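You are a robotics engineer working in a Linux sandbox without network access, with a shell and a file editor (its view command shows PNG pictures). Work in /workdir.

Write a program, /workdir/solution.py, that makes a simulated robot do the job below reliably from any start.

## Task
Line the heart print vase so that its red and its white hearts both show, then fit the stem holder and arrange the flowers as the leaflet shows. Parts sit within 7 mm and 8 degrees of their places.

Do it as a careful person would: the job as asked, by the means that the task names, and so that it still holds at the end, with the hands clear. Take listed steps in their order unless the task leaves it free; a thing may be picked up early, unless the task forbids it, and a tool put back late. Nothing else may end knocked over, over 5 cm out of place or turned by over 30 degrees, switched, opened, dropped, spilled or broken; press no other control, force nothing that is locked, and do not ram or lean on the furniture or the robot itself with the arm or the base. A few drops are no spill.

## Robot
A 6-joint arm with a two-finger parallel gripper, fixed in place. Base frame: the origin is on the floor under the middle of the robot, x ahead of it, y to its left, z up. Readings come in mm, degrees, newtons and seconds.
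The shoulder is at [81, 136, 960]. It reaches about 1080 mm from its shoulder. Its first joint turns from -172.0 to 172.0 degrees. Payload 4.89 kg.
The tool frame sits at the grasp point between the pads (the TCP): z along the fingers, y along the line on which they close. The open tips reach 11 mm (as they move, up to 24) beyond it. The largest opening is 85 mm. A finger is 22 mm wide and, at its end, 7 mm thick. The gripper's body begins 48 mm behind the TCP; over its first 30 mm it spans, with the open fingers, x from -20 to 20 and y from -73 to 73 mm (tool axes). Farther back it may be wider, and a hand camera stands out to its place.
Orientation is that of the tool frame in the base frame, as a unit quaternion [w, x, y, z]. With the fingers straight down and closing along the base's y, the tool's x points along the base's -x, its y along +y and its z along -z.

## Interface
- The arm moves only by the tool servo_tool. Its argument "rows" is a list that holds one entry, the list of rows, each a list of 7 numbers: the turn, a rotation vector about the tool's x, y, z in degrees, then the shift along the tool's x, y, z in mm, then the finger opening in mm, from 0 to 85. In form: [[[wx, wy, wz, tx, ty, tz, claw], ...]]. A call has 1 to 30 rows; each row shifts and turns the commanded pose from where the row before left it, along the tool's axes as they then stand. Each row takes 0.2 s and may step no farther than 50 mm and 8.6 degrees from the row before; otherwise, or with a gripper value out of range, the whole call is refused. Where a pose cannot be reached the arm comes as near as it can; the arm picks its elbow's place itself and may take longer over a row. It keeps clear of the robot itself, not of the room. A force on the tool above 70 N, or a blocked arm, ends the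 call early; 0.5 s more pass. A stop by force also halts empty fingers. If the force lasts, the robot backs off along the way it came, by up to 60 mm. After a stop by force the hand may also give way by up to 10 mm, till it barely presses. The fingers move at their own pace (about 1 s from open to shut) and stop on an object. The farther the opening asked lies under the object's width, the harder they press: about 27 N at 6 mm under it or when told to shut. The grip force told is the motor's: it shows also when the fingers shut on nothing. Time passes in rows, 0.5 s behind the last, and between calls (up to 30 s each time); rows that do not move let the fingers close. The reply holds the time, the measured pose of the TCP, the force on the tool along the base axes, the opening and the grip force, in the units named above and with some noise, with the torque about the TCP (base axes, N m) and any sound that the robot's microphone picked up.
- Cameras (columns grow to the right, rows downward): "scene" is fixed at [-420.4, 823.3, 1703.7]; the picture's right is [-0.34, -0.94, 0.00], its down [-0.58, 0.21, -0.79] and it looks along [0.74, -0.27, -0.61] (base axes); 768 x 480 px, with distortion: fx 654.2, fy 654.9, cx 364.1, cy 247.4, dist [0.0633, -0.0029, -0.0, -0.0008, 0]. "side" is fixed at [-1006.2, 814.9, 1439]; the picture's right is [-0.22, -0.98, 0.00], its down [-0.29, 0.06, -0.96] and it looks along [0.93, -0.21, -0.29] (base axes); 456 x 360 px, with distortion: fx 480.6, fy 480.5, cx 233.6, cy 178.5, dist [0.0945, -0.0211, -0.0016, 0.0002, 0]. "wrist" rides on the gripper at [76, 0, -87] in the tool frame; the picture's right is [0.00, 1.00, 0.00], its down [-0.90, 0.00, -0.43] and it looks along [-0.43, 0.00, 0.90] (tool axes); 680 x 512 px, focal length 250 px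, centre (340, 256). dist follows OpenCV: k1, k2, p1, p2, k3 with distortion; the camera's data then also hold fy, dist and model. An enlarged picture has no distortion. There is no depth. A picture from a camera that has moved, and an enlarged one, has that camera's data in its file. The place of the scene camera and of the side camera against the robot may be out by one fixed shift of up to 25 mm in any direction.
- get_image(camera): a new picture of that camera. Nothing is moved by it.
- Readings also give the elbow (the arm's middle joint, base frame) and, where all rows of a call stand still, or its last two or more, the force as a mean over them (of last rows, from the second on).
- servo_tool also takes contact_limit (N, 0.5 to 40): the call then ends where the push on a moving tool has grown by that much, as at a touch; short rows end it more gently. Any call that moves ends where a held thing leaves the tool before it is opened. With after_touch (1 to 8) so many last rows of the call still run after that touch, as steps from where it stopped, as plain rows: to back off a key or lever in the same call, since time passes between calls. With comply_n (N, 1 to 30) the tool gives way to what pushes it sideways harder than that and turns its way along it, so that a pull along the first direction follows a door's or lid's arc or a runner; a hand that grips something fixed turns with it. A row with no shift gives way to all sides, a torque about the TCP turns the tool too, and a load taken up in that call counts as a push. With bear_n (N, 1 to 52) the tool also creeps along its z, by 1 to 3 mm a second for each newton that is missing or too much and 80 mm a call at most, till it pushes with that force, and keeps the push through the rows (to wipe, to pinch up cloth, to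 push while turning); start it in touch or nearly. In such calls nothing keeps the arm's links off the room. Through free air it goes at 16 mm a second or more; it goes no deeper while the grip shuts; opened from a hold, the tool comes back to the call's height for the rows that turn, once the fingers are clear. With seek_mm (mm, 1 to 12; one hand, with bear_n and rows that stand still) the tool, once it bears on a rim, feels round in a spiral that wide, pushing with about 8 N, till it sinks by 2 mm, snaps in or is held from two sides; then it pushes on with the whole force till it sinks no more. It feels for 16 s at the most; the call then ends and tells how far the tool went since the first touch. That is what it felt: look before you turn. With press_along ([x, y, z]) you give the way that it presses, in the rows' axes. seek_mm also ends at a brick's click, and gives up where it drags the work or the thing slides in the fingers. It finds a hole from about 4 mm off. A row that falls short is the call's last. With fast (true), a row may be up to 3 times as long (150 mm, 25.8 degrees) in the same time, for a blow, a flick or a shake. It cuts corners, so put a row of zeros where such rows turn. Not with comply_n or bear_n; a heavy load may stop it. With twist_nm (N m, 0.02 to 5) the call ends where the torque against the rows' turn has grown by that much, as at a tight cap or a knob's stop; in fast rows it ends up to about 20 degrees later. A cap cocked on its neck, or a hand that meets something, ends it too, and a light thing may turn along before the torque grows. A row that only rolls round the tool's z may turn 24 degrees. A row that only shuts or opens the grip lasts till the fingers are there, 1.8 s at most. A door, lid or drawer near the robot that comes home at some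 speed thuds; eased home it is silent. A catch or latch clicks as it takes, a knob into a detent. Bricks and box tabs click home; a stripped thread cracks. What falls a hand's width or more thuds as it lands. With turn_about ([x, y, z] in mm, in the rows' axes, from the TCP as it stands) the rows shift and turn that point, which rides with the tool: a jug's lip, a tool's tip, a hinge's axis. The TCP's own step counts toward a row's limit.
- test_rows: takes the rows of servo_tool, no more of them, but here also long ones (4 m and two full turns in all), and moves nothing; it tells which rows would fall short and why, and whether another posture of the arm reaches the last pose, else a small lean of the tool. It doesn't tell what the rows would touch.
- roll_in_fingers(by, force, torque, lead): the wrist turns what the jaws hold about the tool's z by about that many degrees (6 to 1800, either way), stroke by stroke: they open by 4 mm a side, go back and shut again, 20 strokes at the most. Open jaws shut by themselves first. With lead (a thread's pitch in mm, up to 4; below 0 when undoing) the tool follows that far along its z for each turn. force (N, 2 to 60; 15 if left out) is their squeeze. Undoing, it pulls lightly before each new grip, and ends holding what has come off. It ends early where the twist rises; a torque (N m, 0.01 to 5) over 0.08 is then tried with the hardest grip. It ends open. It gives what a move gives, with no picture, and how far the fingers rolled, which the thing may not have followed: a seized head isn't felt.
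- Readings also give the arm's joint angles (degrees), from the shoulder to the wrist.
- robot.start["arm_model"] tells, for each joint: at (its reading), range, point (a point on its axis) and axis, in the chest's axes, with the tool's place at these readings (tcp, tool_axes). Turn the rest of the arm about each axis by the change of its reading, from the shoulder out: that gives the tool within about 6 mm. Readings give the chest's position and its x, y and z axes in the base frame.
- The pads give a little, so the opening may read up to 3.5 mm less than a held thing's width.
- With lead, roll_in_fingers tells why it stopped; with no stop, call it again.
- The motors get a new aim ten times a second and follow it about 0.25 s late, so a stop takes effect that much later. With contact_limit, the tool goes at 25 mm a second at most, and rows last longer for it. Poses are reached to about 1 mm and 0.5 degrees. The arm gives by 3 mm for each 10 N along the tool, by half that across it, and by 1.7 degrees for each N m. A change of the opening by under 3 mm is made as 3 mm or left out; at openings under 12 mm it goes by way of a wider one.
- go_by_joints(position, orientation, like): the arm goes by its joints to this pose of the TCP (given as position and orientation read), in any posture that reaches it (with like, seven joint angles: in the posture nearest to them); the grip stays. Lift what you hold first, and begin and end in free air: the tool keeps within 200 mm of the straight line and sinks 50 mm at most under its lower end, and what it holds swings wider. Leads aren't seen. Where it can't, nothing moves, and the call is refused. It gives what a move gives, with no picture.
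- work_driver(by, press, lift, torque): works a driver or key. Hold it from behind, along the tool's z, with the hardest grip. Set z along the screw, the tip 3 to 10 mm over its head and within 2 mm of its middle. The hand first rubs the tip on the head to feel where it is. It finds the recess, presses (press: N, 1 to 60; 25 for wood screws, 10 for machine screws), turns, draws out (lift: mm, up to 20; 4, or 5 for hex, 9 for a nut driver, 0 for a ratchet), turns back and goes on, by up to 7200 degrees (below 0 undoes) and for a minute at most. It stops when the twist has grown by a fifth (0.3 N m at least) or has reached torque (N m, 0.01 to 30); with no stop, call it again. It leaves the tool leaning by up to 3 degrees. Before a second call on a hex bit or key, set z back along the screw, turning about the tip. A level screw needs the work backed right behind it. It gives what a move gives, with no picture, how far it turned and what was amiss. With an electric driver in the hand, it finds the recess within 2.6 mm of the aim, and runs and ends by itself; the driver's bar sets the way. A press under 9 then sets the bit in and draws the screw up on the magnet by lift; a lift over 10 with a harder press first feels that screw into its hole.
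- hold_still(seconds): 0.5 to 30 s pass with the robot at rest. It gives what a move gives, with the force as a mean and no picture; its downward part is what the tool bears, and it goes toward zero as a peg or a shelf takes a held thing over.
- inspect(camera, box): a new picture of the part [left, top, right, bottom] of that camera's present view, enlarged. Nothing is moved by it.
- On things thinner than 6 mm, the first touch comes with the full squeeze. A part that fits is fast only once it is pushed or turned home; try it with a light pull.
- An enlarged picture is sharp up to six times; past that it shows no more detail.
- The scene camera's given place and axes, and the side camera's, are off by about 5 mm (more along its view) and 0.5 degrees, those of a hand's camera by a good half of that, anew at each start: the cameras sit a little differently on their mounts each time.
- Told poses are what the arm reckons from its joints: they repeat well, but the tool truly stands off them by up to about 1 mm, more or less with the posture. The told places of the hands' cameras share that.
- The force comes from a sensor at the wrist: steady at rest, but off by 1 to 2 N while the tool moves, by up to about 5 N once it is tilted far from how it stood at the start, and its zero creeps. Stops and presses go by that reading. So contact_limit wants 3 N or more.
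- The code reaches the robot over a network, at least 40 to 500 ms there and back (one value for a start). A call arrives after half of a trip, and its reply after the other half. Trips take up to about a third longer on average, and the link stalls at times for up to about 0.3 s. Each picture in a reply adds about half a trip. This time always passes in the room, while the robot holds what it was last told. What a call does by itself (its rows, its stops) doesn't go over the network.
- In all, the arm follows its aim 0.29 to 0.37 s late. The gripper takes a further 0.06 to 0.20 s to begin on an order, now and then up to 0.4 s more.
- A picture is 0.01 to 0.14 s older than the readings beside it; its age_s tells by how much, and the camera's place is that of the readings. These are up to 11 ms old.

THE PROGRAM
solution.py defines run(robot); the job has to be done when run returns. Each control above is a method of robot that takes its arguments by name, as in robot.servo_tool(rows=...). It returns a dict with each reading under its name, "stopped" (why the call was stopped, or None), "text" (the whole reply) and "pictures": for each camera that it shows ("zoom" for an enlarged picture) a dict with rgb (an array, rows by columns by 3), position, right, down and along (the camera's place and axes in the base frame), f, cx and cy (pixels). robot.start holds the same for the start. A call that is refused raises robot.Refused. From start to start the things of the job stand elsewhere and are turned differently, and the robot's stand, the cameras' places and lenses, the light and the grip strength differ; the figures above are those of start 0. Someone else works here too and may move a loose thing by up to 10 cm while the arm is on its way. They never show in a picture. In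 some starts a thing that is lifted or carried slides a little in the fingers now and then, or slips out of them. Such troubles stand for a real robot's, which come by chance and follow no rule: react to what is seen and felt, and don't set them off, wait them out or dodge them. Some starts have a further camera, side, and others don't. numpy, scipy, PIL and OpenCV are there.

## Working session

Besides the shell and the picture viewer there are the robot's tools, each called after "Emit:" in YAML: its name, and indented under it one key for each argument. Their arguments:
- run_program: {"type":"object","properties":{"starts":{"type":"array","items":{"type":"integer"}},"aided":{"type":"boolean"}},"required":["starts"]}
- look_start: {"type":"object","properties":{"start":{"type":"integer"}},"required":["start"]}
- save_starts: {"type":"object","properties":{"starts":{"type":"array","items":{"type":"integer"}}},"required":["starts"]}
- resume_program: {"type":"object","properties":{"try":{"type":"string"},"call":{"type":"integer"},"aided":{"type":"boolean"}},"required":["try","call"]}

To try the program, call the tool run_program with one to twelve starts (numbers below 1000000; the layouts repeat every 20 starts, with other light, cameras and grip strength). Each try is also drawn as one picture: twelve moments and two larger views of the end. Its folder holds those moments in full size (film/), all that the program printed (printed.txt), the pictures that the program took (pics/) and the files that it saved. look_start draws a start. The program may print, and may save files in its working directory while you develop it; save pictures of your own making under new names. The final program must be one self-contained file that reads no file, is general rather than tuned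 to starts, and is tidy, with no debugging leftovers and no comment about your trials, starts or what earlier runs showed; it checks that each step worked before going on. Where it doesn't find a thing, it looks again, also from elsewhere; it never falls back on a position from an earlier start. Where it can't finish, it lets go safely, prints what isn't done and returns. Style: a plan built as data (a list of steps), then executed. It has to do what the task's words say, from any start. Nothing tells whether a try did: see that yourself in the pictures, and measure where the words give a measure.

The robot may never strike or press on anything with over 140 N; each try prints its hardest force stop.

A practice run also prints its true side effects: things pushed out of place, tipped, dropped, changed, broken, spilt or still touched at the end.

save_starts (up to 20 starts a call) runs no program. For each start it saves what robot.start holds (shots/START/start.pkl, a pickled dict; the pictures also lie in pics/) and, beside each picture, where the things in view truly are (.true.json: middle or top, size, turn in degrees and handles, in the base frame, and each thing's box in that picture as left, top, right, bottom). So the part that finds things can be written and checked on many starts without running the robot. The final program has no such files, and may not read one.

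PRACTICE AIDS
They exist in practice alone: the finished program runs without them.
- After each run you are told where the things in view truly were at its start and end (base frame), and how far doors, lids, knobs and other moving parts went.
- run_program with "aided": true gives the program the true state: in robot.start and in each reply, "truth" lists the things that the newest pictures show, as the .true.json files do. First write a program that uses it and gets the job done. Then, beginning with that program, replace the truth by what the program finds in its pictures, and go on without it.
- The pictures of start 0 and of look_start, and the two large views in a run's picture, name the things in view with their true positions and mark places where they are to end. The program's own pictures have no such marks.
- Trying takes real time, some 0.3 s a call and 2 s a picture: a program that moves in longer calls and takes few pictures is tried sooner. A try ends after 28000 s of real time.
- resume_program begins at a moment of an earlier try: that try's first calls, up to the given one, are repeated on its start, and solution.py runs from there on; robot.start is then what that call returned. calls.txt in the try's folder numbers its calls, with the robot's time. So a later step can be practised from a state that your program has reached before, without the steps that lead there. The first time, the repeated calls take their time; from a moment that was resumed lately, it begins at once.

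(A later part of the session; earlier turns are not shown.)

Emit:
run_program:
  starts: [19,40,41,42,43,44,45,46,47,48,49,50]
  aided: true

```text
start 19: the program ran to its end; ended at 429 s after 240 calls; force stops 0; side effects: none; picture: runs/032_start19/film.png
truly, at the start (base frame, mm): heart print vase middle [503.0, 702.0, 833.0], turned 71.0 degrees; pink card liner middle [422.0, 839.0, 831.0], turned -44.0 degrees; stem holder middle [349.0, 762.0, 796.0], turned -44.0 degrees; heart pick middle [680.0, 538.0, 864.0], turned -42.0 degrees; red rose middle [622.0, 588.0, 847.0], turned -42.0 degrees; white rosebud middle [541.0, 494.0, 831.0], turned -42.0 degrees; red rose middle [735.0, 489.0, 847.0], turned -42.0 degrees; pink rosebud middle [596.0, 446.0, 831.0], turned -42.0 degrees; red rose middle [581.0, 543.0, 848.0], turned -42.0 degrees; white rosebud middle [652.0, 396.0, 831.0], turned -42.0 degrees; red rose middle [693.0, 441.0, 848.0], turned -42.0 degrees; pink rosebud middle [636.0, 491.0, 831.0], turned -42.0 degrees
truly, at the end (base frame, mm): heart print vase middle [503.0, 702.0, 833.0], turned 71.0 degrees; pink card liner middle [503.0, 702.0, 836.0], turned -44.0 degrees; stem holder middle [503.0, 702.0, 903.0], turned -35.0 degrees; heart pick middle [501.0, 701.0, 994.0], turned -35.0 degrees; red rose middle [467.0, 726.0, 960.0], turned -59.0 degrees; white rosebud middle [541.0, 708.0, 944.0], turned 44.0 degrees; red rose middle [477.0, 666.0, 960.0], turned -73.0 degrees; pink rosebud middle [497.0, 739.0, 944.0], turned -96.0 degrees; red rose middle [529.0, 737.0, 960.0], turned -49.0 degrees; white rosebud middle [466.0, 694.0, 944.0], turned -60.0 degrees; red rose middle [538.0, 675.0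, 960.0], turned 16.0 degrees; pink rosebud middle [509.0, 664.0, 944.0], turned 33.0 degrees
truly, parts that move: butterfly box flap turns from 0 (shut) to 95 (open) degrees: -0 at the start, -0 to -0 on the way, -0 at the end; easel strut turns from 0 (shut) to 45 (open) degrees: 45.2 at the start, 45.2 to 45.2 on the way, 45.2 at the end
All done.

start 40: the program ran to its end; ended at 408 s after 250 calls; force stops 0; side effects: none; picture: runs/032_start40/film.png
truly, at the start (base frame, mm): heart print vase middle [543.0, 657.0, 833.0], turned 38.0 degrees; pink card liner middle [411.0, 837.0, 831.0], turned -41.0 degrees; stem holder middle [341.0, 757.0, 796.0], turned -41.0 degrees; heart pick middle [683.0, 542.0, 864.0], turned -40.0 degrees; red rose middle [624.0, 590.0, 847.0], turned -40.0 degrees; white rosebud middle [545.0, 494.0, 831.0], turned -40.0 degrees; red rose middle [740.0, 494.0, 847.0], turned -40.0 degrees; pink rosebud middle [602.0, 447.0, 831.0], turned -40.0 degrees; red rose middle [585.0, 543.0, 848.0], turned -40.0 degrees; white rosebud middle [660.0, 399.0, 831.0], turned -40.0 degrees; red rose middle [699.0, 446.0, 848.0], turned -40.0 degrees; pink rosebud middle [641.0, 494.0, 831.0], turned -40.0 degrees
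truly, at the end (base frame, mm): heart print vase middle [543.0, 657.0, 833.0], turned 38.0 degrees; pink card liner middle [542.0, 657.0, 835.0], turned -45.0 degrees; stem holder middle [542.0, 657.0, 903.0], turned -40.0 degrees; heart pick middle [539.0, 657.0, 994.0], turned -40.0 degrees; red rose middle [507.0, 684.0, 960.0], turned -142.0 degrees; white rosebud middle [580.0, 658.0, 944.0], turned 51.0 degrees; red rose middle [514.0, 623.0, 960.0], turned 33.0 degrees; pink rosebud middle [537.0, 695.0, 944.0], turned -101.0 degrees; red rose middle [570.0, 690.0, 960.0], turned -41.0 degrees; white rosebud middle [504.0, 654.0, 944.0], turned -68.0 degrees; red rose middle [574.0, 627.0, 960.0], turned 15.0 degrees; pink rosebud middle [546.0, 618.0, 944.0], turned 19.0 degrees
truly, parts that move: butterfly box flap turns from 0 (shut) to 95 (open) degrees: -0 at the start, -0 to -0 on the way, -0 at the end
All done.

start 41: the program ran to its end; ended at 401 s after 249 calls; force stops 0; side effects: none; picture: runs/032_start41/film.png
truly, at the start (base frame, mm): heart print vase middle [535.0, 692.0, 833.0], turned 30.0 degrees; pink card liner middle [404.0, 818.0, 831.0], turned -45.0 degrees; stem holder middle [329.0, 743.0, 796.0], turned -45.0 degrees; heart pick middle [709.0, 531.0, 864.0], turned -60.0 degrees; red rose middle [670.0, 597.0, 848.0], turned -60.0 degrees; white rosebud middle [563.0, 532.0, 831.0], turned -60.0 degrees; red rose middle [745.0, 466.0, 848.0], turned -60.0 degrees; pink rosebud middle [601.0, 470.0, 831.0], turned -60.0 degrees; red rose middle [617.0, 566.0, 848.0], turned -60.0 degrees; white rosebud middle [638.0, 405.0, 831.0], turned -60.0 degrees; red rose middle [691.0, 435.0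, 848.0], turned -60.0 degrees; pink rosebud middle [653.0, 500.0, 831.0], turned -60.0 degrees; red card liner middle [240.0, 829.0, 831.0], turned -45.0 degrees
truly, at the end (base frame, mm): heart print vase middle [535.0, 692.0, 833.0], turned 30.0 degrees; pink card liner middle [535.0, 692.0, 836.0], turned -51.0 degrees; stem holder middle [535.0, 691.0, 903.0], turned -36.0 degrees; heart pick middle [534.0, 694.0, 994.0], turned -36.0 degrees; red rose middle [508.0, 656.0, 960.0], turned -3.0 degrees; white rosebud middle [497.0, 685.0, 944.0], turned -48.0 degrees; red rose middle [498.0, 716.0, 960.0], turned -87.0 degrees; pink rosebud middle [530.0, 729.0, 944.0], turned -119.0 degrees; red rose middle [570.0, 666.0, 960.0], turned -20.0 degrees; white rosebud middle [572.0, 697.0, 944.0], turned 44.0 degrees; red rose middle [561.0, 727.0, 960.0], turned -50.0 degrees; pink rosebud middle [540.0, 653.0, 944.0], turned -99.0 degrees
truly, parts that move: butterfly box flap turns from 0 (shut) to 95 (open) degrees: -0 at the start, -0 to -0 on the way, -0 at the end; easel strut turns from 0 (shut) to 45 (open) degrees: 45.2 at the start, 45.2 to 45.2 on the way, 45.2 at the end
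All done.

start 42: the program ran to its end; ended at 448 s after 255 calls; force stops 0; side effects: none; picture: runs/032_start42/film.png
truly, at the start (base frame, mm): heart print vase middle [485.0, 709.0, 833.0], turned 29.0 degrees; pink card liner middle [396.0, 821.0, 831.0], turned -42.0 degrees; stem holder middle [325.0, 742.0, 796.0], turned -42.0 degrees; heart pick middle [707.0, 539.0, 864.0], turned -48.0 degrees; red rose middle [655.0, 595.0, 847.0], turned -48.0 degrees; white rosebud middle [564.0, 511.0, 831.0], turned -48.0 degrees; red rose middle [756.0, 484.0, 847.0], turned -48.0 degrees; pink rosebud middle [613.0, 457.0, 831.0], turned -48.0 degrees; red rose middle [609.0, 554.0, 848.0], turned -48.0 degrees; white rosebud middle [663.0, 401.0, 831.0], turned -48.0 degrees; red rose middle [709.0, 441.0, 848.0], turned -48.0 degrees; pink rosebud middle [658.0, 497.0, 831.0], turned -48.0 degrees; red card liner middle [232.0, 824.0, 831.0], turned -42.0 degrees
truly, at the end (base frame, mm): heart print vase middle [485.0, 710.0, 833.0], turned 30.0 degrees; pink card liner middle [485.0, 710.0, 836.0], turned -42.0 degrees; stem holder middle [486.0, 709.0, 903.0], turned -34.0 degrees; heart pick middle [485.0, 712.0, 994.0], turned -34.0 degrees; red rose middle [449.0, 733.0, 960.0], turned -76.0 degrees; white rosebud middle [523.0, 715.0, 944.0], turned 46.0 degrees; red rose middle [461.0, 673.0, 960.0], turned 42.0 degrees; pink rosebud middle [478.0, 747.0, 944.0], turned -106.0 degrees; red rose middle [510.0, 746.0, 960.0], turned -34.0 degrees; white rosebud middle [448.0, 702.0, 944.0], turned -42.0 degrees; red rose middle [521.0, 684.0, 960.0], turned -4.0 degrees; pink rosebud middle [493.0, 672.0, 944.0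], turned 32.0 degrees
truly, parts that move: butterfly box flap turns from 0 (shut) to 95 (open) degrees: -0 at the start, -0 to -0 on the way, -0 at the end; easel strut turns from 0 (shut) to 45 (open) degrees: 45.2 at the start, 45.2 to 45.2 on the way, 45.2 at the end
All done.

start 43: the program ran to its end; ended at 103 s after 59 calls; force stops 0; side effects: none; picture: runs/032_start43/film.png
truly, at the start (base frame, mm): heart print vase middle [560.0, 692.0, 833.0], turned 44.0 degrees; pink card liner middle [424.0, 788.0, 831.0], turned -49.0 degrees; stem holder middle [344.0, 719.0, 796.0], turned -49.0 degrees; heart pick middle [680.0, 545.0, 864.0], turned -46.0 degrees; red rose middle [626.0, 599.0, 847.0], turned -46.0 degrees; white rosebud middle [537.0, 511.0, 831.0], turned -46.0 degrees; red rose middle [731.0, 492.0, 847.0], turned -46.0 degrees; pink rosebud middle [589.0, 459.0, 830.0], turned -46.0 degrees; red rose middle [582.0, 556.0, 848.0], turned -46.0 degrees; white rosebud middle [641.0, 405.0, 831.0], turned -46.0 degrees; red rose middle [685.0, 447.0, 848.0], turned -46.0 degrees; pink rosebud middle [632.0, 501.0, 831.0], turned -46.0 degrees; stem block middle [633.0, 502.0, 780.0], turned -46.0 degrees; red card liner middle [261.0, 811.0, 831.0], turned -49.0 degrees
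truly, at the end (base frame, mm): heart print vase middle [560.0, 692.0, 833.0], turned 44.0 degrees; pink card liner middle [432.0, 690.0, 829.0], turned -128.0 degrees; stem holder middle [343.0, 719.0, 796.0], turned -49.0 degrees; heart pick middle [680.0, 545.0, 864.0], turned -46.0 degrees; red rose middle [626.0, 599.0, 847.0], turned -46.0 degrees; white rosebud middle [537.0, 511.0, 831.0], turned -46.0 degrees; red rose middle [731.0, 492.0, 847.0], turned -46.0 degrees; pink rosebud middle [589.0, 459.0, 830.0], turned -46.0 degrees; red rose middle [582.0, 556.0, 848.0], turned -46.0 degrees; white rosebud middle [641.0, 405.0, 831.0], turned -46.0 degrees; red rose middle [685.0, 447.0, 848.0], turned -46.0 degrees; pink rosebud middle [632.0, 501.0, 831.0], turned -46.0 degrees; stem block middle [633.0, 502.0, 780.0], turned -46.0 degrees; leaflet middle [771.0, 700.0, 893.0], turned -45.0 degrees; liner board middle [343.0, 800.0, 764.0], turned -49.0 degrees; white card liner middle [343.0, 882.0, 831.0], turned -49.0 degrees
Could not line the vase with the pink liner: the liner is not seen in the vase.
Not done: line the vase with the pink liner; fit the stem holder; put the heart pick in the middle hole; square the heart with the holes; put a white rosebud in the hole at 45 degrees; put a white rosebud in the hole at 225 degrees; put a pink rosebud in the hole at 135 degrees; put a pink rosebud in the hole at 315 degrees; put a red rose in the hole at 90 degrees; put a red rose in the hole at 0 degrees; put a red rose in the hole at 180 degrees; put a red rose in the hole at 270 degrees; take the hand clear

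start 44: the program ran to its end; ended at 395 s after 265 calls; force stops 0; side effects: none; picture: runs/032_start44/film.png
truly, at the start (base frame, mm): heart print vase middle [479.0, 668.0, 833.0], turned 56.0 degrees; pink card liner middle [383.0, 839.0, 831.0], turned -44.0 degrees; stem holder middle [309.0, 763.0, 796.0], turned -44.0 degrees; heart pick middle [704.0, 527.0, 864.0], turned -54.0 degrees; red rose middle [658.0, 588.0, 847.0], turned -54.0 degrees; white rosebud middle [559.0, 514.0, 831.0], turned -54.0 degrees; red rose middle [747.0, 467.0, 847.0], turned -54.0 degrees; pink rosebud middle [603.0, 454.0, 830.0], turned -54.0 degrees; red rose middle [609.0, 552.0, 848.0], turned -54.0 degrees; white rosebud middle [647.0, 393.0, 830.0], turned -54.0 degrees; red rose middle [696.0, 430.0, 848.0], turned -54.0 degrees; pink rosebud middle [652.0, 491.0, 831.0], turned -54.0 degrees
truly, at the end (base frame, mm): heart print vase middle [479.0, 668.0, 833.0], turned 56.0 degrees; pink card liner middle [478.0, 668.0, 836.0], turned -47.0 degrees; stem holder middle [479.0, 668.0, 903.0], turned -38.0 degrees; heart pick middle [481.0, 668.0, 994.0], turned -38.0 degrees; red rose middle [443.0, 695.0, 960.0], turned -87.0 degrees; white rosebud middle [517.0, 671.0, 944.0], turned 50.0 degrees; red rose middle [453.0, 633.0, 960.0], turned 29.0 degrees; pink rosebud middle [473.0, 706.0, 944.0], turned -130.0 degrees; red rose middle [504.0, 704.0, 960.0], turned -32.0 degrees; white rosebud middle [440.0, 666.0, 944.0], turned -40.0 degrees; red rose middle [513.0, 642.0, 960.0], turned -8.0 degrees; pink rosebud middle [485.0, 630.0, 944.0], turned 21.0 degrees
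truly, parts that move: butterfly box flap turns from 0 (shut) to 95 (open) degrees: -0 at the start, -0 to -0 on the way, -0 at the end; easel strut turns from 0 (shut) to 45 (open) degrees: 45.2 at the start, 45.2 to 45.2 on the way, 45.2 at the end
All done.

start 45: the program ran to its end; ended at 427 s after 254 calls; force stops 0; side effects: none; picture: runs/032_start45/film.png
truly, at the start (base frame, mm): heart print vase middle [533.0, 653.0, 833.0], turned 39.0 degrees; pink card liner middle [416.0, 848.0, 831.0], turned -38.0 degrees; stem holder middle [350.0, 765.0, 796.0], turned -38.0 degrees; heart pick middle [703.0, 546.0, 864.0], turned -40.0 degrees; red rose middle [644.0, 594.0, 847.0], turned -40.0 degrees; white rosebud middle [565.0, 498.0, 831.0], turned -40.0 degrees; red rose middle [760.0, 498.0, 847.0], turned -40.0 degrees; pink rosebud middle [622.0, 451.0, 830.0], turned -40.0 degrees; red rose middle [605.0, 548.0, 848.0], turned -40.0 degrees; white rosebud middle [679.0, 403.0, 831.0], turned -40.0 degrees; red rose middle [718.0, 449.0, 848.0], turned -40.0 degrees; pink rosebud middle [661.0, 498.0, 831.0], turned -40.0 degrees
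truly, at the end (base frame, mm): heart print vase middle [533.0, 653.0, 833.0], turned 39.0 degrees; pink card liner middle [532.0, 653.0, 836.0], turned -39.0 degrees; stem holder middle [533.0, 653.0, 903.0], turned -39.0 degrees; heart pick middle [536.0, 653.0, 994.0], turned -39.0 degrees; red rose middle [498.0, 679.0, 960.0], turned -133.0 degrees; white rosebud middle [571.0, 655.0, 944.0], turned 49.0 degrees; red rose middle [506.0, 619.0, 960.0], turned 44.0 degrees; pink rosebud middle [531.0, 691.0, 944.0], turned -97.0 degrees; red rose middle [560.0, 688.0, 960.0], turned -52.0 degrees; white rosebud middle [495.0, 648.0, 944.0], turned -52.0 degrees; red rose middle [566.0, 624.0, 960.0], turned 3.0 degrees; pink rosebud middle [536.0, 615.0, 944.0], turned 25.0 degrees
truly, parts that move: butterfly box flap turns from 0 (shut) to 95 (open) degrees: -0 at the start, -0 to -0 on the way, -0 at the end; easel strut turns from 0 (shut) to 45 (open) degrees: 45.2 at the start, 45.2 to 45.2 on the way, 45.2 at the end
All done.

start 46: the program ran to its end; ended at 150 s after 101 calls; force stops 0; side effects: none; picture: runs/032_start46/film.png
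truly, at the start (base frame, mm): heart print vase middle [537.0, 662.0, 833.0], turned 27.0 degrees; pink card liner middle [401.0, 841.0, 831.0], turned -33.0 degrees; stem holder middle [343.0, 752.0, 796.0], turned -33.0 degrees; heart pick middle [699.0, 535.0, 864.0], turned -44.0 degrees; red rose middle [643.0, 588.0, 847.0], turned -44.0 degrees; white rosebud middle [558.0, 498.0, 831.0], turned -44.0 degrees; red rose middle [751.0, 483.0, 847.0], turned -44.0 degrees; pink rosebud middle [610.0, 447.0, 831.0], turned -44.0 degrees; red rose middle [600.0, 544.0, 848.0], turned -44.0 degrees; white rosebud middle [664.0, 395.0, 831.0], turned -44.0 degrees; red rose middle [707.0, 438.0, 848.0], turned -44.0 degrees; pink rosebud middle [653.0, 490.0, 831.0], turned -44.0 degrees
truly, at the end (base frame, mm): heart print vase middle [537.0, 662.0, 833.0], turned 27.0 degrees; pink card liner middle [537.0, 639.0, 955.0], turned -30.0 degrees; stem holder middle [343.0, 752.0, 796.0], turned -33.0 degrees; heart pick middle [699.0, 535.0, 864.0], turned -44.0 degrees; red rose middle [643.0, 588.0, 847.0], turned -44.0 degrees; white rosebud middle [558.0, 498.0, 831.0], turned -44.0 degrees; red rose middle [751.0, 483.0, 847.0], turned -44.0 degrees; pink rosebud middle [610.0, 447.0, 831.0], turned -44.0 degrees; red rose middle [600.0, 544.0, 848.0], turned -44.0 degrees; white rosebud middle [664.0, 395.0, 831.0], turned -44.0 degrees; red rose middle [707.0, 438.0, 848.0], turned -44.0 degrees; pink rosebud middle [653.0, 490.0, 831.0], turned -44.0 degrees; leaflet middle [734.0, 704.0, 893.0], turned -46.0 degrees; stem block middle [654.0, 491.0, 780.0], turned -44.0 degrees; red card liner middle [238.0, 817.0, 831.0], turned -33.0 degrees;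 liner board middle [319.0, 829.0, 764.0], turned -33.0 degrees
Could not line the vase with the pink liner: the vase was not found.
Not done: line the vase with the pink liner; fit the stem holder; put the heart pick in the middle hole; square the heart with the holes; put a white rosebud in the hole at 45 degrees; put a white rosebud in the hole at 225 degrees; put a pink rosebud in the hole at 135 degrees; put a pink rosebud in the hole at 315 degrees; put a red rose in the hole at 90 degrees; put a red rose in the hole at 0 degrees; put a red rose in the hole at 180 degrees; put a red rose in the hole at 270 degrees; take the hand clear

start 47: the program ran to its end; ended at 156 s after 112 calls; force stops 0; side effects: none; picture: runs/032_start47/film.png
truly, at the start (base frame, mm): heart print vase middle [528.0, 685.0, 833.0], turned 50.0 degrees; pink card liner middle [401.0, 814.0, 831.0], turned -48.0 degrees; stem holder middle [322.0, 743.0, 796.0], turned -48.0 degrees; heart pick middle [695.0, 521.0, 864.0], turned -57.0 degrees; red rose middle [652.0, 585.0, 847.0], turned -57.0 degrees; white rosebud middle [549.0, 516.0, 831.0], turned -57.0 degrees; red rose middle [734.0, 459.0, 847.0], turned -57.0 degrees; pink rosebud middle [589.0, 454.0, 830.0], turned -57.0 degrees; red rose middle [601.0, 552.0, 848.0], turned -57.0 degrees; white rosebud middle [630.0, 392.0, 830.0], turned -57.0 degrees; red rose middle [681.0, 425.0, 848.0], turned -57.0 degrees; pink rosebud middle [640.0, 488.0, 831.0], turned -57.0 degrees
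truly, at the end (base frame, mm): heart print vase middle [528.0, 685.0, 833.0], turned 50.0 degrees; pink card liner middle [529.0, 684.0, 835.0], turned -49.0 degrees; stem holder middle [529.0, 684.0, 906.0], turned -37.0 degrees; heart pick middle [529.0, 693.0, 996.0], turned -43.0 degrees; red rose middle [652.0, 585.0, 847.0], turned -57.0 degrees; white rosebud middle [549.0, 516.0, 831.0], turned -57.0 degrees; red rose middle [734.0, 459.0, 847.0], turned -57.0 degrees; pink rosebud middle [589.0, 454.0, 830.0], turned -57.0 degrees; red rose middle [601.0, 552.0, 848.0], turned -57.0 degrees; white rosebud middle [630.0, 391.0, 830.0], turned -57.0 degrees; red rose middle [681.0, 425.0, 848.0], turned -57.0 degrees; pink rosebud middle [640.0, 488.0, 831.0], turned -57.0 degrees; leaflet middle [754.0, 709.0, 893.0], turned -45.0 degrees; stem block middle [641.0, 488.0, 780.0], turned -57.0 degrees; white card liner middle [317.0, 906.0, 831.0], turned -48.0 degrees; red card liner middle [237.0, 834.0, 831.0], turned -48.0 degrees
truly, parts that move: butterfly box flap turns from 0 (shut) to 95 (open) degrees: -0 at the start, -0 to -0 on the way, -0 at the end
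Could not square the heart with the holes: the heart is not seen in the holder.
Not done: square the heart with the holes; put a white rosebud in the hole at 45 degrees; put a white rosebud in the hole at 225 degrees; put a pink rosebud in the hole at 135 degrees; put a pink rosebud in the hole at 315 degrees; put a red rose in the hole at 90 degrees; put a red rose in the hole at 0 degrees; put a red rose in the hole at 180 degrees; put a red rose in the hole at 270 degrees; take the hand clear

start 48: the program ran to its end; ended at 438 s after 249 calls; force stops 0; side effects: none; picture: runs/032_start48/film.png
truly, at the start (base frame, mm): heart print vase middle [554.0, 676.0, 833.0], turned 59.0 degrees; pink card liner middle [421.0, 787.0, 831.0], turned -48.0 degrees; stem holder middle [343.0, 716.0, 796.0], turned -48.0 degrees; heart pick middle [705.0, 533.0, 864.0], turned -52.0 degrees; red rose middle [657.0, 592.0, 847.0], turned -52.0 degrees; white rosebud middle [560.0, 515.0, 831.0], turned -52.0 degrees; red rose middle [750.0, 475.0, 847.0], turned -52.0 degrees; pink rosebud middle [606.0, 456.0, 830.0], turned -52.0 degrees; red rose middle [609.0, 555.0, 848.0], turned -52.0 degrees; white rosebud middle [653.0, 398.0, 830.0], turned -52.0 degrees; red rose middle [700.0, 436.0, 848.0], turned -52.0 degrees; pink rosebud middle [654.0, 495.0, 831.0], turned -52.0 degrees
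truly, at the end (base frame, mm): heart print vase middle [554.0, 676.0, 833.0], turned 59.0 degrees; pink card liner middle [554.0, 676.0, 836.0], turned -50.0 degrees; stem holder middle [554.0, 675.0, 903.0], turned -39.0 degrees; heart pick middle [557.0, 676.0, 994.0], turned -39.0 degrees; red rose middle [520.0, 702.0, 960.0], turned -109.0 degrees; white rosebud middle [592.0, 679.0, 944.0], turned 35.0 degrees; red rose middle [527.0, 641.0, 960.0], turned 35.0 degrees; pink rosebud middle [550.0, 713.0, 944.0], turned -101.0 degrees; red rose middle [582.0, 709.0, 960.0], turned -53.0 degrees; white rosebud middle [517.0, 671.0, 944.0], turned -50.0 degrees; red rose middle [587.0, 647.0, 960.0], turned 12.0 degrees; pink rosebud middle [557.0, 637.0, 944.0], turned 21.0 degrees
truly, parts that move: butterfly box flap turns from 0 (shut) to 95 (open) degrees: -0 at the start, -0 to -0 on the way, -0 at the end; easel strut turns from 0 (shut) to 45 (open) degrees: 45.2 at the start, 45.2 to 45.2 on the way, 45.2 at the end
All done.

start 49: the program ran to its end; ended at 68 s after 49 calls; force stops 0; side effects: none; picture: runs/032_start49/film.png
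truly, at the start (base frame, mm): heart print vase middle [552.0, 660.0, 833.0], turned 51.0 degrees; pink card liner middle [388.0, 834.0, 831.0], turned -49.0 degrees; stem holder middle [308.0, 765.0, 796.0], turned -49.0 degrees; heart pick middle [697.0, 527.0, 864.0], turned -56.0 degrees; red rose middle [653.0, 590.0, 847.0], turned -56.0 degrees; white rosebud middle [551.0, 519.0, 831.0], turned -56.0 degrees; red rose middle [738.0, 466.0, 847.0], turned -56.0 degrees; pink rosebud middle [593.0, 458.0, 831.0], turned -56.0 degrees; red rose middle [603.0, 556.0, 848.0], turned -56.0 degrees; white rosebud middle [635.0, 397.0, 831.0], turned -56.0 degrees; red rose middle [685.0, 430.0, 848.0], turned -56.0 degrees; pink rosebud middle [643.0, 493.0, 831.0], turned -56.0 degrees
truly, at the end (base frame, mm): heart print vase middle [552.0, 660.0, 833.0], turned 51.0 degrees; pink card liner middle [554.0, 659.0, 835.0], turned -50.0 degrees; stem holder middle [308.0, 765.0, 796.0], turned -46.0 degrees; heart pick middle [697.0, 527.0, 864.0], turned -56.0 degrees; red rose middle [653.0, 590.0, 847.0], turned -56.0 degrees; white rosebud middle [551.0, 519.0, 831.0], turned -56.0 degrees; red rose middle [738.0, 466.0, 847.0], turned -56.0 degrees; pink rosebud middle [593.0, 458.0, 831.0], turned -56.0 degrees; red rose middle [603.0, 556.0, 848.0], turned -56.0 degrees; white rosebud middle [635.0, 397.0, 831.0], turned -56.0 degrees; red rose middle [685.0, 430.0, 848.0], turned -56.0 degrees; pink rosebud middle [643.0, 493.0, 831.0], turned -56.0 degrees; red card liner middle [225.0, 857.0, 831.0], turned -49.0 degrees; liner board middle [307.0, 846.0, 764.0], turned -49.0 degrees; white card liner middle [307.0, 928.0, 831.0], turned -49.0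 degrees; white paper sheet middle [516.0, 1061.0, 760.0], its own corners [[342.0, 1029.0, 760.0], [503.0, 885.0, 760.0], [689.0, 1092.0, 760.0], [529.0, 1237.0, 760.0]], 100% lying open
Could not fit the stem holder: it slipped out of the fingers.
Not done: fit the stem holder; put the heart pick in the middle hole; square the heart with the holes; put a white rosebud in the hole at 45 degrees; put a white rosebud in the hole at 225 degrees; put a pink rosebud in the hole at 135 degrees; put a pink rosebud in the hole at 315 degrees; put a red rose in the hole at 90 degrees; put a red rose in the hole at 0 degrees; put a red rose in the hole at 180 degrees; put a red rose in the hole at 270 degrees; take the hand clear

start 50: the program ran to its end; ended at 433 s after 263 calls; force stops 0; side effects: none; picture: runs/032_start50/film.png
truly, at the start (base frame, mm): heart print vase middle [481.0, 692.0, 833.0], turned 22.0 degrees; pink card liner middle [394.0, 807.0, 831.0], turned -49.0 degrees; stem holder middle [314.0, 737.0, 796.0], turned -49.0 degrees; heart pick middle [678.0, 538.0, 864.0], turned -31.0 degrees; red rose middle [612.0, 577.0, 847.0], turned -31.0 degrees; white rosebud middle [549.0, 470.0, 831.0], turned -31.0 degrees; red rose middle [740.0, 500.0, 847.0], turned -31.0 degrees; pink rosebud middle [612.0, 433.0, 831.0], turned -31.0 degrees; red rose middle [580.0, 525.0, 848.0], turned -31.0 degrees; white rosebud middle [676.0, 394.0, 831.0], turned -31.0 degrees; red rose middle [708.0, 446.0, 848.0], turned -31.0 degrees; pink rosebud middle [643.0, 484.0, 831.0], turned -31.0 degrees; stem block middle [644.0, 485.0, 780.0], turned -31.0 degrees
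truly, at the end (base frame, mm): heart print vase middle [481.0, 692.0, 833.0], turned 22.0 degrees; pink card liner middle [482.0, 691.0, 836.0], turned -46.0 degrees; stem holder middle [481.0, 691.0, 903.0], turned -34.0 degrees; heart pick middle [482.0, 689.0, 994.0], turned -34.0 degrees; red rose middle [445.0, 715.0, 960.0], turned -52.0 degrees; white rosebud middle [519.0, 698.0, 944.0], turned 58.0 degrees; red rose middle [456.0, 655.0, 960.0], turned -55.0 degrees; pink rosebud middle [474.0, 728.0, 944.0], turned -77.0 degrees; red rose middle [505.0, 727.0, 960.0], turned -29.0 degrees; white rosebud middle [444.0, 684.0, 944.0], turned -46.0 degrees; red rose middle [517.0, 665.0, 960.0], turned 39.0 degrees; pink rosebud middle [488.0, 653.0, 944.0], turned 33.0 degrees
truly, parts that move: butterfly box flap turns from 0 (shut) to 95 (open) degrees: -0 at the start, -0 to -0 on the way, -0 at the end; easel strut turns from 0 (shut) to 45 (open) degrees: 45.2 at the start, 45.2 to 45.2 on the way, 45.2 at the end
All done.
```

```bash
cd /workdir && python3 dev/summ.py 032; for s in 43 49; do echo == $s; sed -n '/=== step 1 /,$p' runs/032_start$s/log.txt | cut -c1-220 | tail -n +8 | grep -v route | head -70; done
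```

```text
032_start19 |0 o o o B |1 lip0.45 n1(-0.2,-0.1) |2 lip0.52 n1(-1.0,-0.6) n1(-0.1,-0.2) |3 B F4 d39 |4 |5 d34 |6 d33 |7 d34 |8 d33 |9 d33 |10 F3 d35 |11 d34 |12 d33 |13
032_start40 |0 o o o B |1 lip0.37 n1(-1.3,-0.4) |2 lip0.37 n1(-0.4,-0.8) n1(-0.4,0.7) |3 B d39 |4 |5 F3 d34 |6 d34 |7 d34 |8 d34 |9 H47 d3 F9 H38 d34 |10 d34 |11 d33 |12 d33 |13
032_start41 |0 o o o B |1 SND:row 3: the held thing left the tool; the commanded pose is   lip0.42 n1(0.2,0.3) |2 lip0.54 n1(-0.4,0.1) n3(-0.6,-0.1) |3 B F3 d39 |4 |5 F3 d34 |6 d34 |7 d33 |8 d33 |9 H79? d35 |10 d33 |11 d33 |12 d33 |13
    moved 20 pink card liner [-26.  15.   0.]
032_start42 |0 o o o B |1 lip0.35 n1(0.1,-0.7) |2 lip0.51 n1(-0.2,-1.0) n4(0.8,0.2) |3 B F3 d38 |4 |5 d34 |6 d34 |7 F3 d34 |8 F3 d34 |9 H74 d33 |10 F3 d35 |11 d34 |12 H3 d34 |13
032_start43 |0 o o o B |1 lip0.47 n11(2.5,-0.9) !!! Trouble('the liner is not seen in the vase')
032_start44 |0 o o o B |1 lip0.24 n1(1.5,0.1) |2 lip0.44 n1(-0.1,-0.3) n1(0.4,0.8) |3 B F3 d40 |4 |5 F5 d33 |6 F4 d34 |7 F5 d35 |8 F4 d34 |9 H40 d29 H58 d34 |10 F4 d35 |11 F3 d34 |12 F4 H5 F5 H8 H9 d35 |13
032_start45 |0 o o o B |1 lip0.33 n4(-1.4,-1.0) |2 lip0.51 n1(-0.5,-0.7) n1(-0.2,0.1) |3 B F3 d39 |4 |5 d34 |6 d33 |7 d34 |8 d34 |9 H54 d34 |10 d35 |11 d34 |12 d34 |13
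    moved 46 stem holder [21. 25.  0.]
    moved 47 stem holder [18. 21.  0.]
    moved 48 stem holder [6. 8. 0.]
032_start46 |0 o o o B |1 lip0.40 n21(-3.5,-1.7) o o o o o o o o o !!! Trouble('the vase was not found')
032_start47 |0 o o o B |1 lip0.28 n1(-0.8,-0.7) |2 lip0.34 n1(-0.7,-0.6) n1(-0.1,0.2) |3 B F6 d18 d26 d22 REGRIP d24 |4 !!! Trouble('the heart is not seen in the holder')
032_start48 |0 o o o B |1 lip0.38 n1(-1.2,-0.5) |2 lip0.40 n1(-0.4,-0.6) n1(-0.2,-0.0) |3 B F3 d40 |4 |5 F4 d35 |6 F3 d34 |7 F3 d34 |8 F3 d35 |9 H11? d34 |10 F4 d33 |11 d34 |12 F3 d34 |13
032_start49 |0 o o o B |1 SND:row 3: the held thing left the tool; the commanded pose is   lip0.31 n1(-0.2,-0.1) |2 SND:row 6: the held thing left the tool; the commanded pose is   !!! Slipped('it slipped out of the fingers')
032_start50 |0 o o o B |1 lip0.35 n1(0.4,-0.0) |2 lip0.38 n1(-0.4,-1.3) n1(-0.2,0.5) |3 B F5 d38 |4 REGRIP |5 d35 |6 d33 |7 d34 |8 F9 d36 |9 H52 d33 |10 F3 d35 |11 H3 d34 |12 d33 |13
== 43
       > heart_print 0.25 
 18   31.5 travel<view<find                   4 [ 391.6  729.7 1019.3] F [-0.4 -0.8  0.5] g 85.3 0.1  
 19        look<view<find                     inspect [226, 126, 479, 316]
       > fit liner_edges [423.7 787.8 894.5] d[ 0.2 -0.   0.5] turn[-0.2  0.1 -0. ] q=0.87 
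       > fit liner_edges [423.7 787.8 894.5] d[-0.4 -0.6  0.5] turn[-0.2  0.1 -0. ] q=0.86 
 20   33.9 travel<pick<line_vase              3 [419.6 782.4 940.7] F [-0.6 -0.7  1.1] g 85.3 0.0  
 21        look<pick<line_vase                inspect [206, 83, 470, 282]
       > fit liner_edges [423.8 788.2 894.9] d[0.  0.3 0.9] turn[ 0.   0.1 -0. ] q=0.97 
       > fit liner_edges [423.7 788.1 894.9] d[-1.4 -1.1  0.9] turn[-0.2  0.1 -0. ] q=0.97 
 22   37.6 feel<pick<line_vase                10 [418.9 783.  895.7] F [-0.3 -1.1  0.4] g 85.3 0.1  
 23        look<pick<line_vase                inspect [176, 104, 498, 346]
       > fit liner_edges [423.9 788.2 894.8] d[0.1 0.1 0.8] turn[-0.  0.  0.] q=0.98 
       > fit liner_edges [423.8 788.2 894.8] d[-1.3 -1.4  0.8] turn[-0.2  0.1  0. ] q=0.98 
 24   39.5 settle<pick<line_vase              1 [419.8 782.3 896.2] F [-0.3 -0.9  0.7] g 85.3 0.1  
 25   41.5 grip<pick<line_vase                3 [419.7 782.3 896.7] F [ 0.  -0.5  2.5] g 70.7 3.9  
 26   43.8 pick<line_vase                     6 [419.4 782.1 946. ] F [-0.4 -1.1  0.1] g 70.7 3.3  
 27   47.5 travel<over_vase<line_vase         10 [ 555.1  685.  1059.9] F [-0.4 -0.7  0.4] g 70.7 2.8  
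 28        look<see_held_part<over_vase       inspect [164, 81, 514, 345]
       > fit liner_edges [ 559.   690.6 1058.2] d[-0.3 -0.2  0.2] turn[-0.2  0.5  1.2] q=0.80 
       > fit liner_edges [ 557.7  690.  1058.8] d[-1.6 -0.9  0.8] turn[ 0.  -0.   1.8] q=0.91 
       > see_held_part in hand [-4.5  1.1  3.3] axis [-24.2   0.  -51.9] | at [ 557.7  690.  1058.8] mid [ 557.7  690.  1058.8] true [([559.0, 690.0, 995.0], -50.0, 0, [931.0, 1058.0])] 
       > lip_centre [560.1 692.4 905. ] d[ 0.6  1.4 -1. ] 0.47 
 29   49.6 settle<nest<line_vase              2 [ 556.9  687.4 1036.2] F [-0.6 -0.8  0.5] g 70.7 3.8  
 30   50.9 settle<nest<line_vase              1 [ 557.7  686.7 1037.7] F [-0.5 -1.2  0. ] g 70.7 3.1  
 31   52.1 settle<nest<line_vase              1 [ 557.1  688.3 1036.4] F [-0.8 -1.   0.4] g 70.7 3.2  
 32   53.3 settle<nest<line_vase              1 [ 557.7  686.9 1037.4] F [-0.9 -0.8  0.4] g 70.7 3.0  
 33   55.2 feel<nest<line_vase                11 [ 557.4  686.6 1033.7] F [ 0.  -1.1  0.7] g 70.5 3.5 stopped in row 5: the force on the tool changed by as much as was aske 
 34   56.8 nest<line_vase                     2 [ 558.4  687.8 1036.7] F [-0.3 -1.3  0.2] g 70.5 2.7  
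 35   58.6 feel<nest<line_vase                11 [ 558.4  688.5 1033. ] F [-0.1 -1.   0.3] g 70.5 3.5 stopped in row 5: the force on the tool changed by as much as was aske 
 36   60.2 nest<line_vase                     2 [ 557.8  686.5 1036.5] F [-0.8 -0.9  0.1] g 70.5 3.0  
 37   62.2 feel<nest<line_vase                11 [ 556.9  686.7 1031.6] F [ 0.  -1.1  0.2] g 70.5 4.2 stopped in row 5: the force on the tool changed by as much as was aske 
 38   63.9 nest<line_vase                     2 [ 559.   687.7 1036.3] F [-0.3 -1.1  0.4] g 70.5 2.8  
 39   65.8 feel<nest<line_vase                11 [ 558.7  687.9 1031.4] F [-0.4 -0.9  0.6] g 70.5 3.3 stopped in row 5: the force on the tool changed by as much as was aske 
 40   67.4 nest<line_vase                     2 [ 557.4  687.7 1036.3] F [-0.5 -1.1  0.7] g 70.5 3.5  
 41   69.6 feel<nest<line_vase                11 [ 556.5  687.8 1030.8] F [-0.5 -0.9  0.5] g 70.5 3.4 stopped in row 6: the force on the tool changed by as much as was aske 
 42   71.1 nest<line_vase                     2 [ 558.9  685.7 1035.7] F [-0.6 -0.7  0.1] g 70.5 3.4  
 43   73.3 feel<nest<line_vase                11 [ 558.7  685.5 1030. ] F [-0.2 -1.4  0.3] g 70.5 3.1 stopped in row 6: the force on the tool changed by as much as was aske 
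 44   74.9 nest<line_vase                     2 [ 556.9  688.9 1035.8] F [-0.5 -1.3  0.4] g 70.5 2.9  
 45   77.3 feel<nest<line_vase                11 [ 557.4  689.  1028.6] F [-0.3 -1.2  0.8] g 70.5 3.7 stopped in row 7: the force on the tool changed by as much as was aske 
 46   78.9 nest<line_vase                     2 [ 558.8  687.2 1036.3] F [-0.4 -1.2  0.4] g 70.5 3.2  
 47   81.4 feel<nest<line_vase                11 [ 558.8  687.3 1027.7] F [-0.3 -1.3  0.4] g 70.5 3.5 stopped in row 8: the force on the tool changed by as much as was aske 
 48   83.1 nest<line_vase                     2 [ 556.3  685.  1037. ] F [-0.5 -0.6  0.1] g 70.7 3.1  
 49   85.7 feel<nest<line_vase                11 [ 555.8  685.  1026.1] F [-0.4 -1.3  1.1] g 70.7 3.9 stopped in row 8: the force on the tool changed by as much as was aske 
 50   87.3 nest<line_vase                     2 [ 556.6  688.2 1036.1] F [-0.5 -1.   0.2] g 70.7 3.1  
 51   90.1 feel<nest<line_vase                11 [ 556.5  688.2 1025.2] F [ 0.1 -1.5  0.5] g 70.7 3.9 stopped in row 9: the force on the tool changed by as much as was aske 
 52   91.7 nest<line_vase                     2 [ 559.9  686.1 1035.7] F [-0.2 -1.2  0.6] g 70.7 3.6  
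 53   94.5 feel<nest<line_vase                11 [ 559.8  686.6 1024.4] F [-0.4 -1.1  0.8] g 70.7 3.5 stopped in row 10: the force on the tool changed by as much as was ask 
       > nest in at [ 2.5 -0.9 -7.7] (1.5s)
 54   96.0 feel<line_vase                     20 [ 559.8  686.5 1023.3] F [-1.1 -0.7  0.2] g 70.7 3.8 stopped in row 3: the force on the tool changed by as much as was aske 
 55   98.0 grip<let_go<line_vase              3 [ 559.8  686.5 1023.4] F [-0.7 -1.   0.4] g 85.3 0.1  
 56   99.9 let_go<line_vase                   4 [ 559.8  686.2 1073.3] F [-0.5 -0.8  0.2] g 85.3 0.1  
 57  101.3 travel<view<find                   2 [ 518.5  640.5 1030.8] F [ 0.  -0.6  0.1] g 85.3 0.0  
 58        look<view<find                     inspect [230, 141, 462, 316]
       > heart_print 0.27 
       > fit vase_edges [560.4 692.6 905.2] d[0.3 0.1 0.2] turn[-0.  0.  0.] q=0.79 
       > fit vase_edges [559.2 691.4 906. ] d[-0.6 -0.8  1. ] turn[ 0.1 -0.1  0. ] q=0.76 
       > heart_print 0.23 
 59        look<see_lining<line_vase          inspect [261, 152, 428, 278]
       > fit liner_outline [559.9 691.7 898. ] d[-0.4 -0.9 -0. ] turn[ 0.1 -0.1 -0. ] q=0.24 
!!! Trouble('the liner is not seen in the vase')
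== 49
       > heart_print 0.24 
 18   25.4 travel<view<find                   6 [ 359.4  773.2 1019.5] F [ 0.9 -0.5  0.9] g 85.2 0.0  
 19        look<view<find                     inspect [222, 121, 480, 315]
       > fit liner_edges [387.1 833.5 892.8] d[-0.4  1.7 -1.2] turn[-0.1  0.1  0. ] q=0.82 
       > fit liner_edges [387.1 833.5 892.9] d[-0.3  0.3 -1.1] turn[-0.1  0.1  0. ] q=0.82 
 20   27.0 travel<pick<line_vase              3 [384.  827.5 939.5] F [ 0.9 -0.3  1.6] g 85.2 0.1  
 21        look<pick<line_vase                inspect [210, 82, 473, 280]
       > fit liner_edges [387.1 833.6 893.5] d[ 0.   0.1 -0.5] turn[ 0. -0.  0.] q=0.91 
       > fit liner_edges [387.1 833.6 893.5] d[-0.6  0.3 -0.5] turn[-0.   0.1  0. ] q=0.92 
 22   28.1 settle<pick<line_vase              1 [383.  827.8 939.9] F [ 1.1 -0.5  1.6] g 85.2 0.1  
 23   30.8 feel<pick<line_vase                10 [383.1 828.  894.9] F [ 1.1 -0.6  1.6] g 85.2 0.1  
 24        look<pick<line_vase                inspect [180, 103, 500, 344]
       > fit liner_edges [387.3 833.5 893. ] d[ 0.2 -0.  -1. ] turn[-0.1  0.1 -0. ] q=0.94 
       > fit liner_edges [387.3 833.5 893. ] d[ 0.4  0.9 -1. ] turn[-0.2  0.1 -0. ] q=0.94 
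 25   31.9 settle<pick<line_vase              1 [383.2 827.7 893.8] F [ 1.  -0.4  1.7] g 85.2 0.0  
 26   33.9 grip<pick<line_vase                3 [383.4 827.5 893.9] F [ 1.  -0.2  1.6] g 71.5 0.0 stopped in row 3: the held thing left the tool; the commanded pose is  
 27   35.2 grip<pick<line_vase                3 [383.3 827.6 894.5] F [ 0.8 -0.4  2.6] g 69.1 2.7  
 28   37.1 pick<line_vase                     6 [383.4 827.9 944.4] F [ 0.9 -0.5  0.9] g 69.1 2.8  
 29   40.0 travel<over_vase<line_vase         9 [ 545.   652.8 1058.5] F [ 0.7 -0.1  1.2] g 69.1 2.2  
 30        look<see_held_part<over_vase       inspect [165, 81, 515, 344]
       > fit liner_edges [ 549.8  658.2 1056.8] d[ 0.3 -0.2 -0.1] turn[-0.3  0.5 -1.1] q=0.84 
       > fit liner_edges [ 549.8  658.1 1056.8] d[ 0.3 -0.2 -0.1] turn[-0.3  0.5 -1.5] q=0.86 
       > see_held_part in hand [-5.8 -0.3  4.6] axis [-25.   -0.2 -51.5] | at [ 549.8  658.1 1056.8] mid [ 549.8  658.1 1056.8] true [([550.0, 659.0, 995.0], -53.0, 0, [931.0, 1058.0])] 
       > lip_centre [550.4 659.5 905. ] d[ 1.2  1.4 -1.2] 0.31 
 31   41.3 settle<nest<line_vase              2 [ 545.5  653.7 1037.4] F [ 1.2 -0.4  1.6] g 69.1 2.9  
 32   44.3 feel<nest<line_vase                11 [ 545.5  653.9 1016.8] F [ 0.8 -0.4  1.6] g 69.1 2.5  
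       > nest in at [ -0.2  -0.1 -15.8] 
 33   48.6 feel<line_vase                     18 [546.5 653.9 926.8] F [ 1.  -0.4  1.5] g 69.1 2.5  
 34   50.4 grip<let_go<line_vase              3 [546.5 653.9 926.8] F [ 1.1 -0.4  1.8] g 85.2 0.0  
 35   51.9 let_go<line_vase                   4 [546.7 654.1 976.4] F [ 0.6 -0.3  0.9] g 85.2 0.1  
 36   53.4 travel<view<find                   3 [ 507.2  608.3 1031.2] F [ 1.3 -0.8  1.1] g 85.2 0.0  
 37        look<view<find                     inspect [230, 142, 460, 315]
       > heart_print 0.23 
       > fit vase_edges [551.  659.9 904.3] d[ 0.5  0.4 -0.7] turn[-0.  0.  0.] q=0.67 
       > fit vase_edges [551.5 660.7 904.5] d[ 0.5  0.6 -0.5] turn[ 0.  -0.1 -0. ] q=0.69 
       > heart_print 0.10 
 38        look<see_lining<line_vase          inspect [261, 154, 426, 278]
       > fit liner_outline [552.3 659.6 897.2] d[ 0.8 -1.1 -0.8] turn[-0.   0.3 -0. ] q=0.52 
=== step 2 fit_holder [] after call 38 wall 88s cpu 5s
 39   55.9 travel<view<find                   7 [281.8 702.9 959.3] F [ 1.  -0.8  1. ] g 85.2 0.1  
 40        look<view<find                     inspect [271, 165, 417, 275]
       > fit holder_edges [307.  763.6 804. ] d[ 0.  -0.2  0. ] turn[-0.   0.1  0.1] q=0.96 
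       > fit holder_edges [307.  763.6 804. ] d[1. 0. 0.] turn[-0.   0.1 -0. ] q=0.96 
 41   57.5 travel<pick<fit_holder             3 [302.  754.8 877.8] F [ 0.7 -0.7  1.5] g 45.1 0.1  
 42        look<pick<fit_holder               inspect [256, 141, 425, 268]
       > fit holder_edges [306.8 764.2 803.4] d[-0.1  0.5 -0.6] turn[-0. -0. -0.] q=0.98 
       > fit holder_edges [306.8 764.2 803.4] d[ 0.9 -0.1 -0.6] turn[-0.   0.1  0.2] q=0.98 
 43   58.7 settle<pick<fit_holder             1 [301.7 756.1 877.7] F [ 1.  -0.7  1.4] g 45.1 0.0  
 44   61.4 feel<pick<fit_holder               10 [301.8 756.3 833. ] F [ 1.3 -0.6  1.8] g 45.1 0.0  
 45        look<pick<fit_holder               inspect [238, 175, 440, 327]
       > fit holder_edges [306.7 764.1 803.4] d[-0.1 -0.1 -0.6] turn[ 0.  -0.1 -0. ] q=0.88 
       > fit holder_edges [306.7 764.1 803.3] d[ 0.9  0.9 -0.7] turn[0.  0.  1.9] q=0.88 
 46   62.7 settle<pick<fit_holder             1 [301.3 755.3 831.6] F [ 1.4 -0.7  1.7] g 45.1 0.0  
 47   63.6 settle<pick<fit_holder             1 [301.2 755.4 831.7] F [ 1.2 -0.3  1.7] g 45.1 0.0  
 48   66.2 grip<pick<fit_holder               3 [301.3 755.3 832.8] F [ 1.5 -0.3  1.6] g 21.6 27.5  
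 49   68.0 pick<fit_holder                    6 [301.2 755.5 880.7] F [ 0.5 -0.5  1.3] g 13.9 0.1 stopped in row 6: the held thing left the tool; the commanded pose is  
!!! Slipped('it slipped out of the fingers')
```

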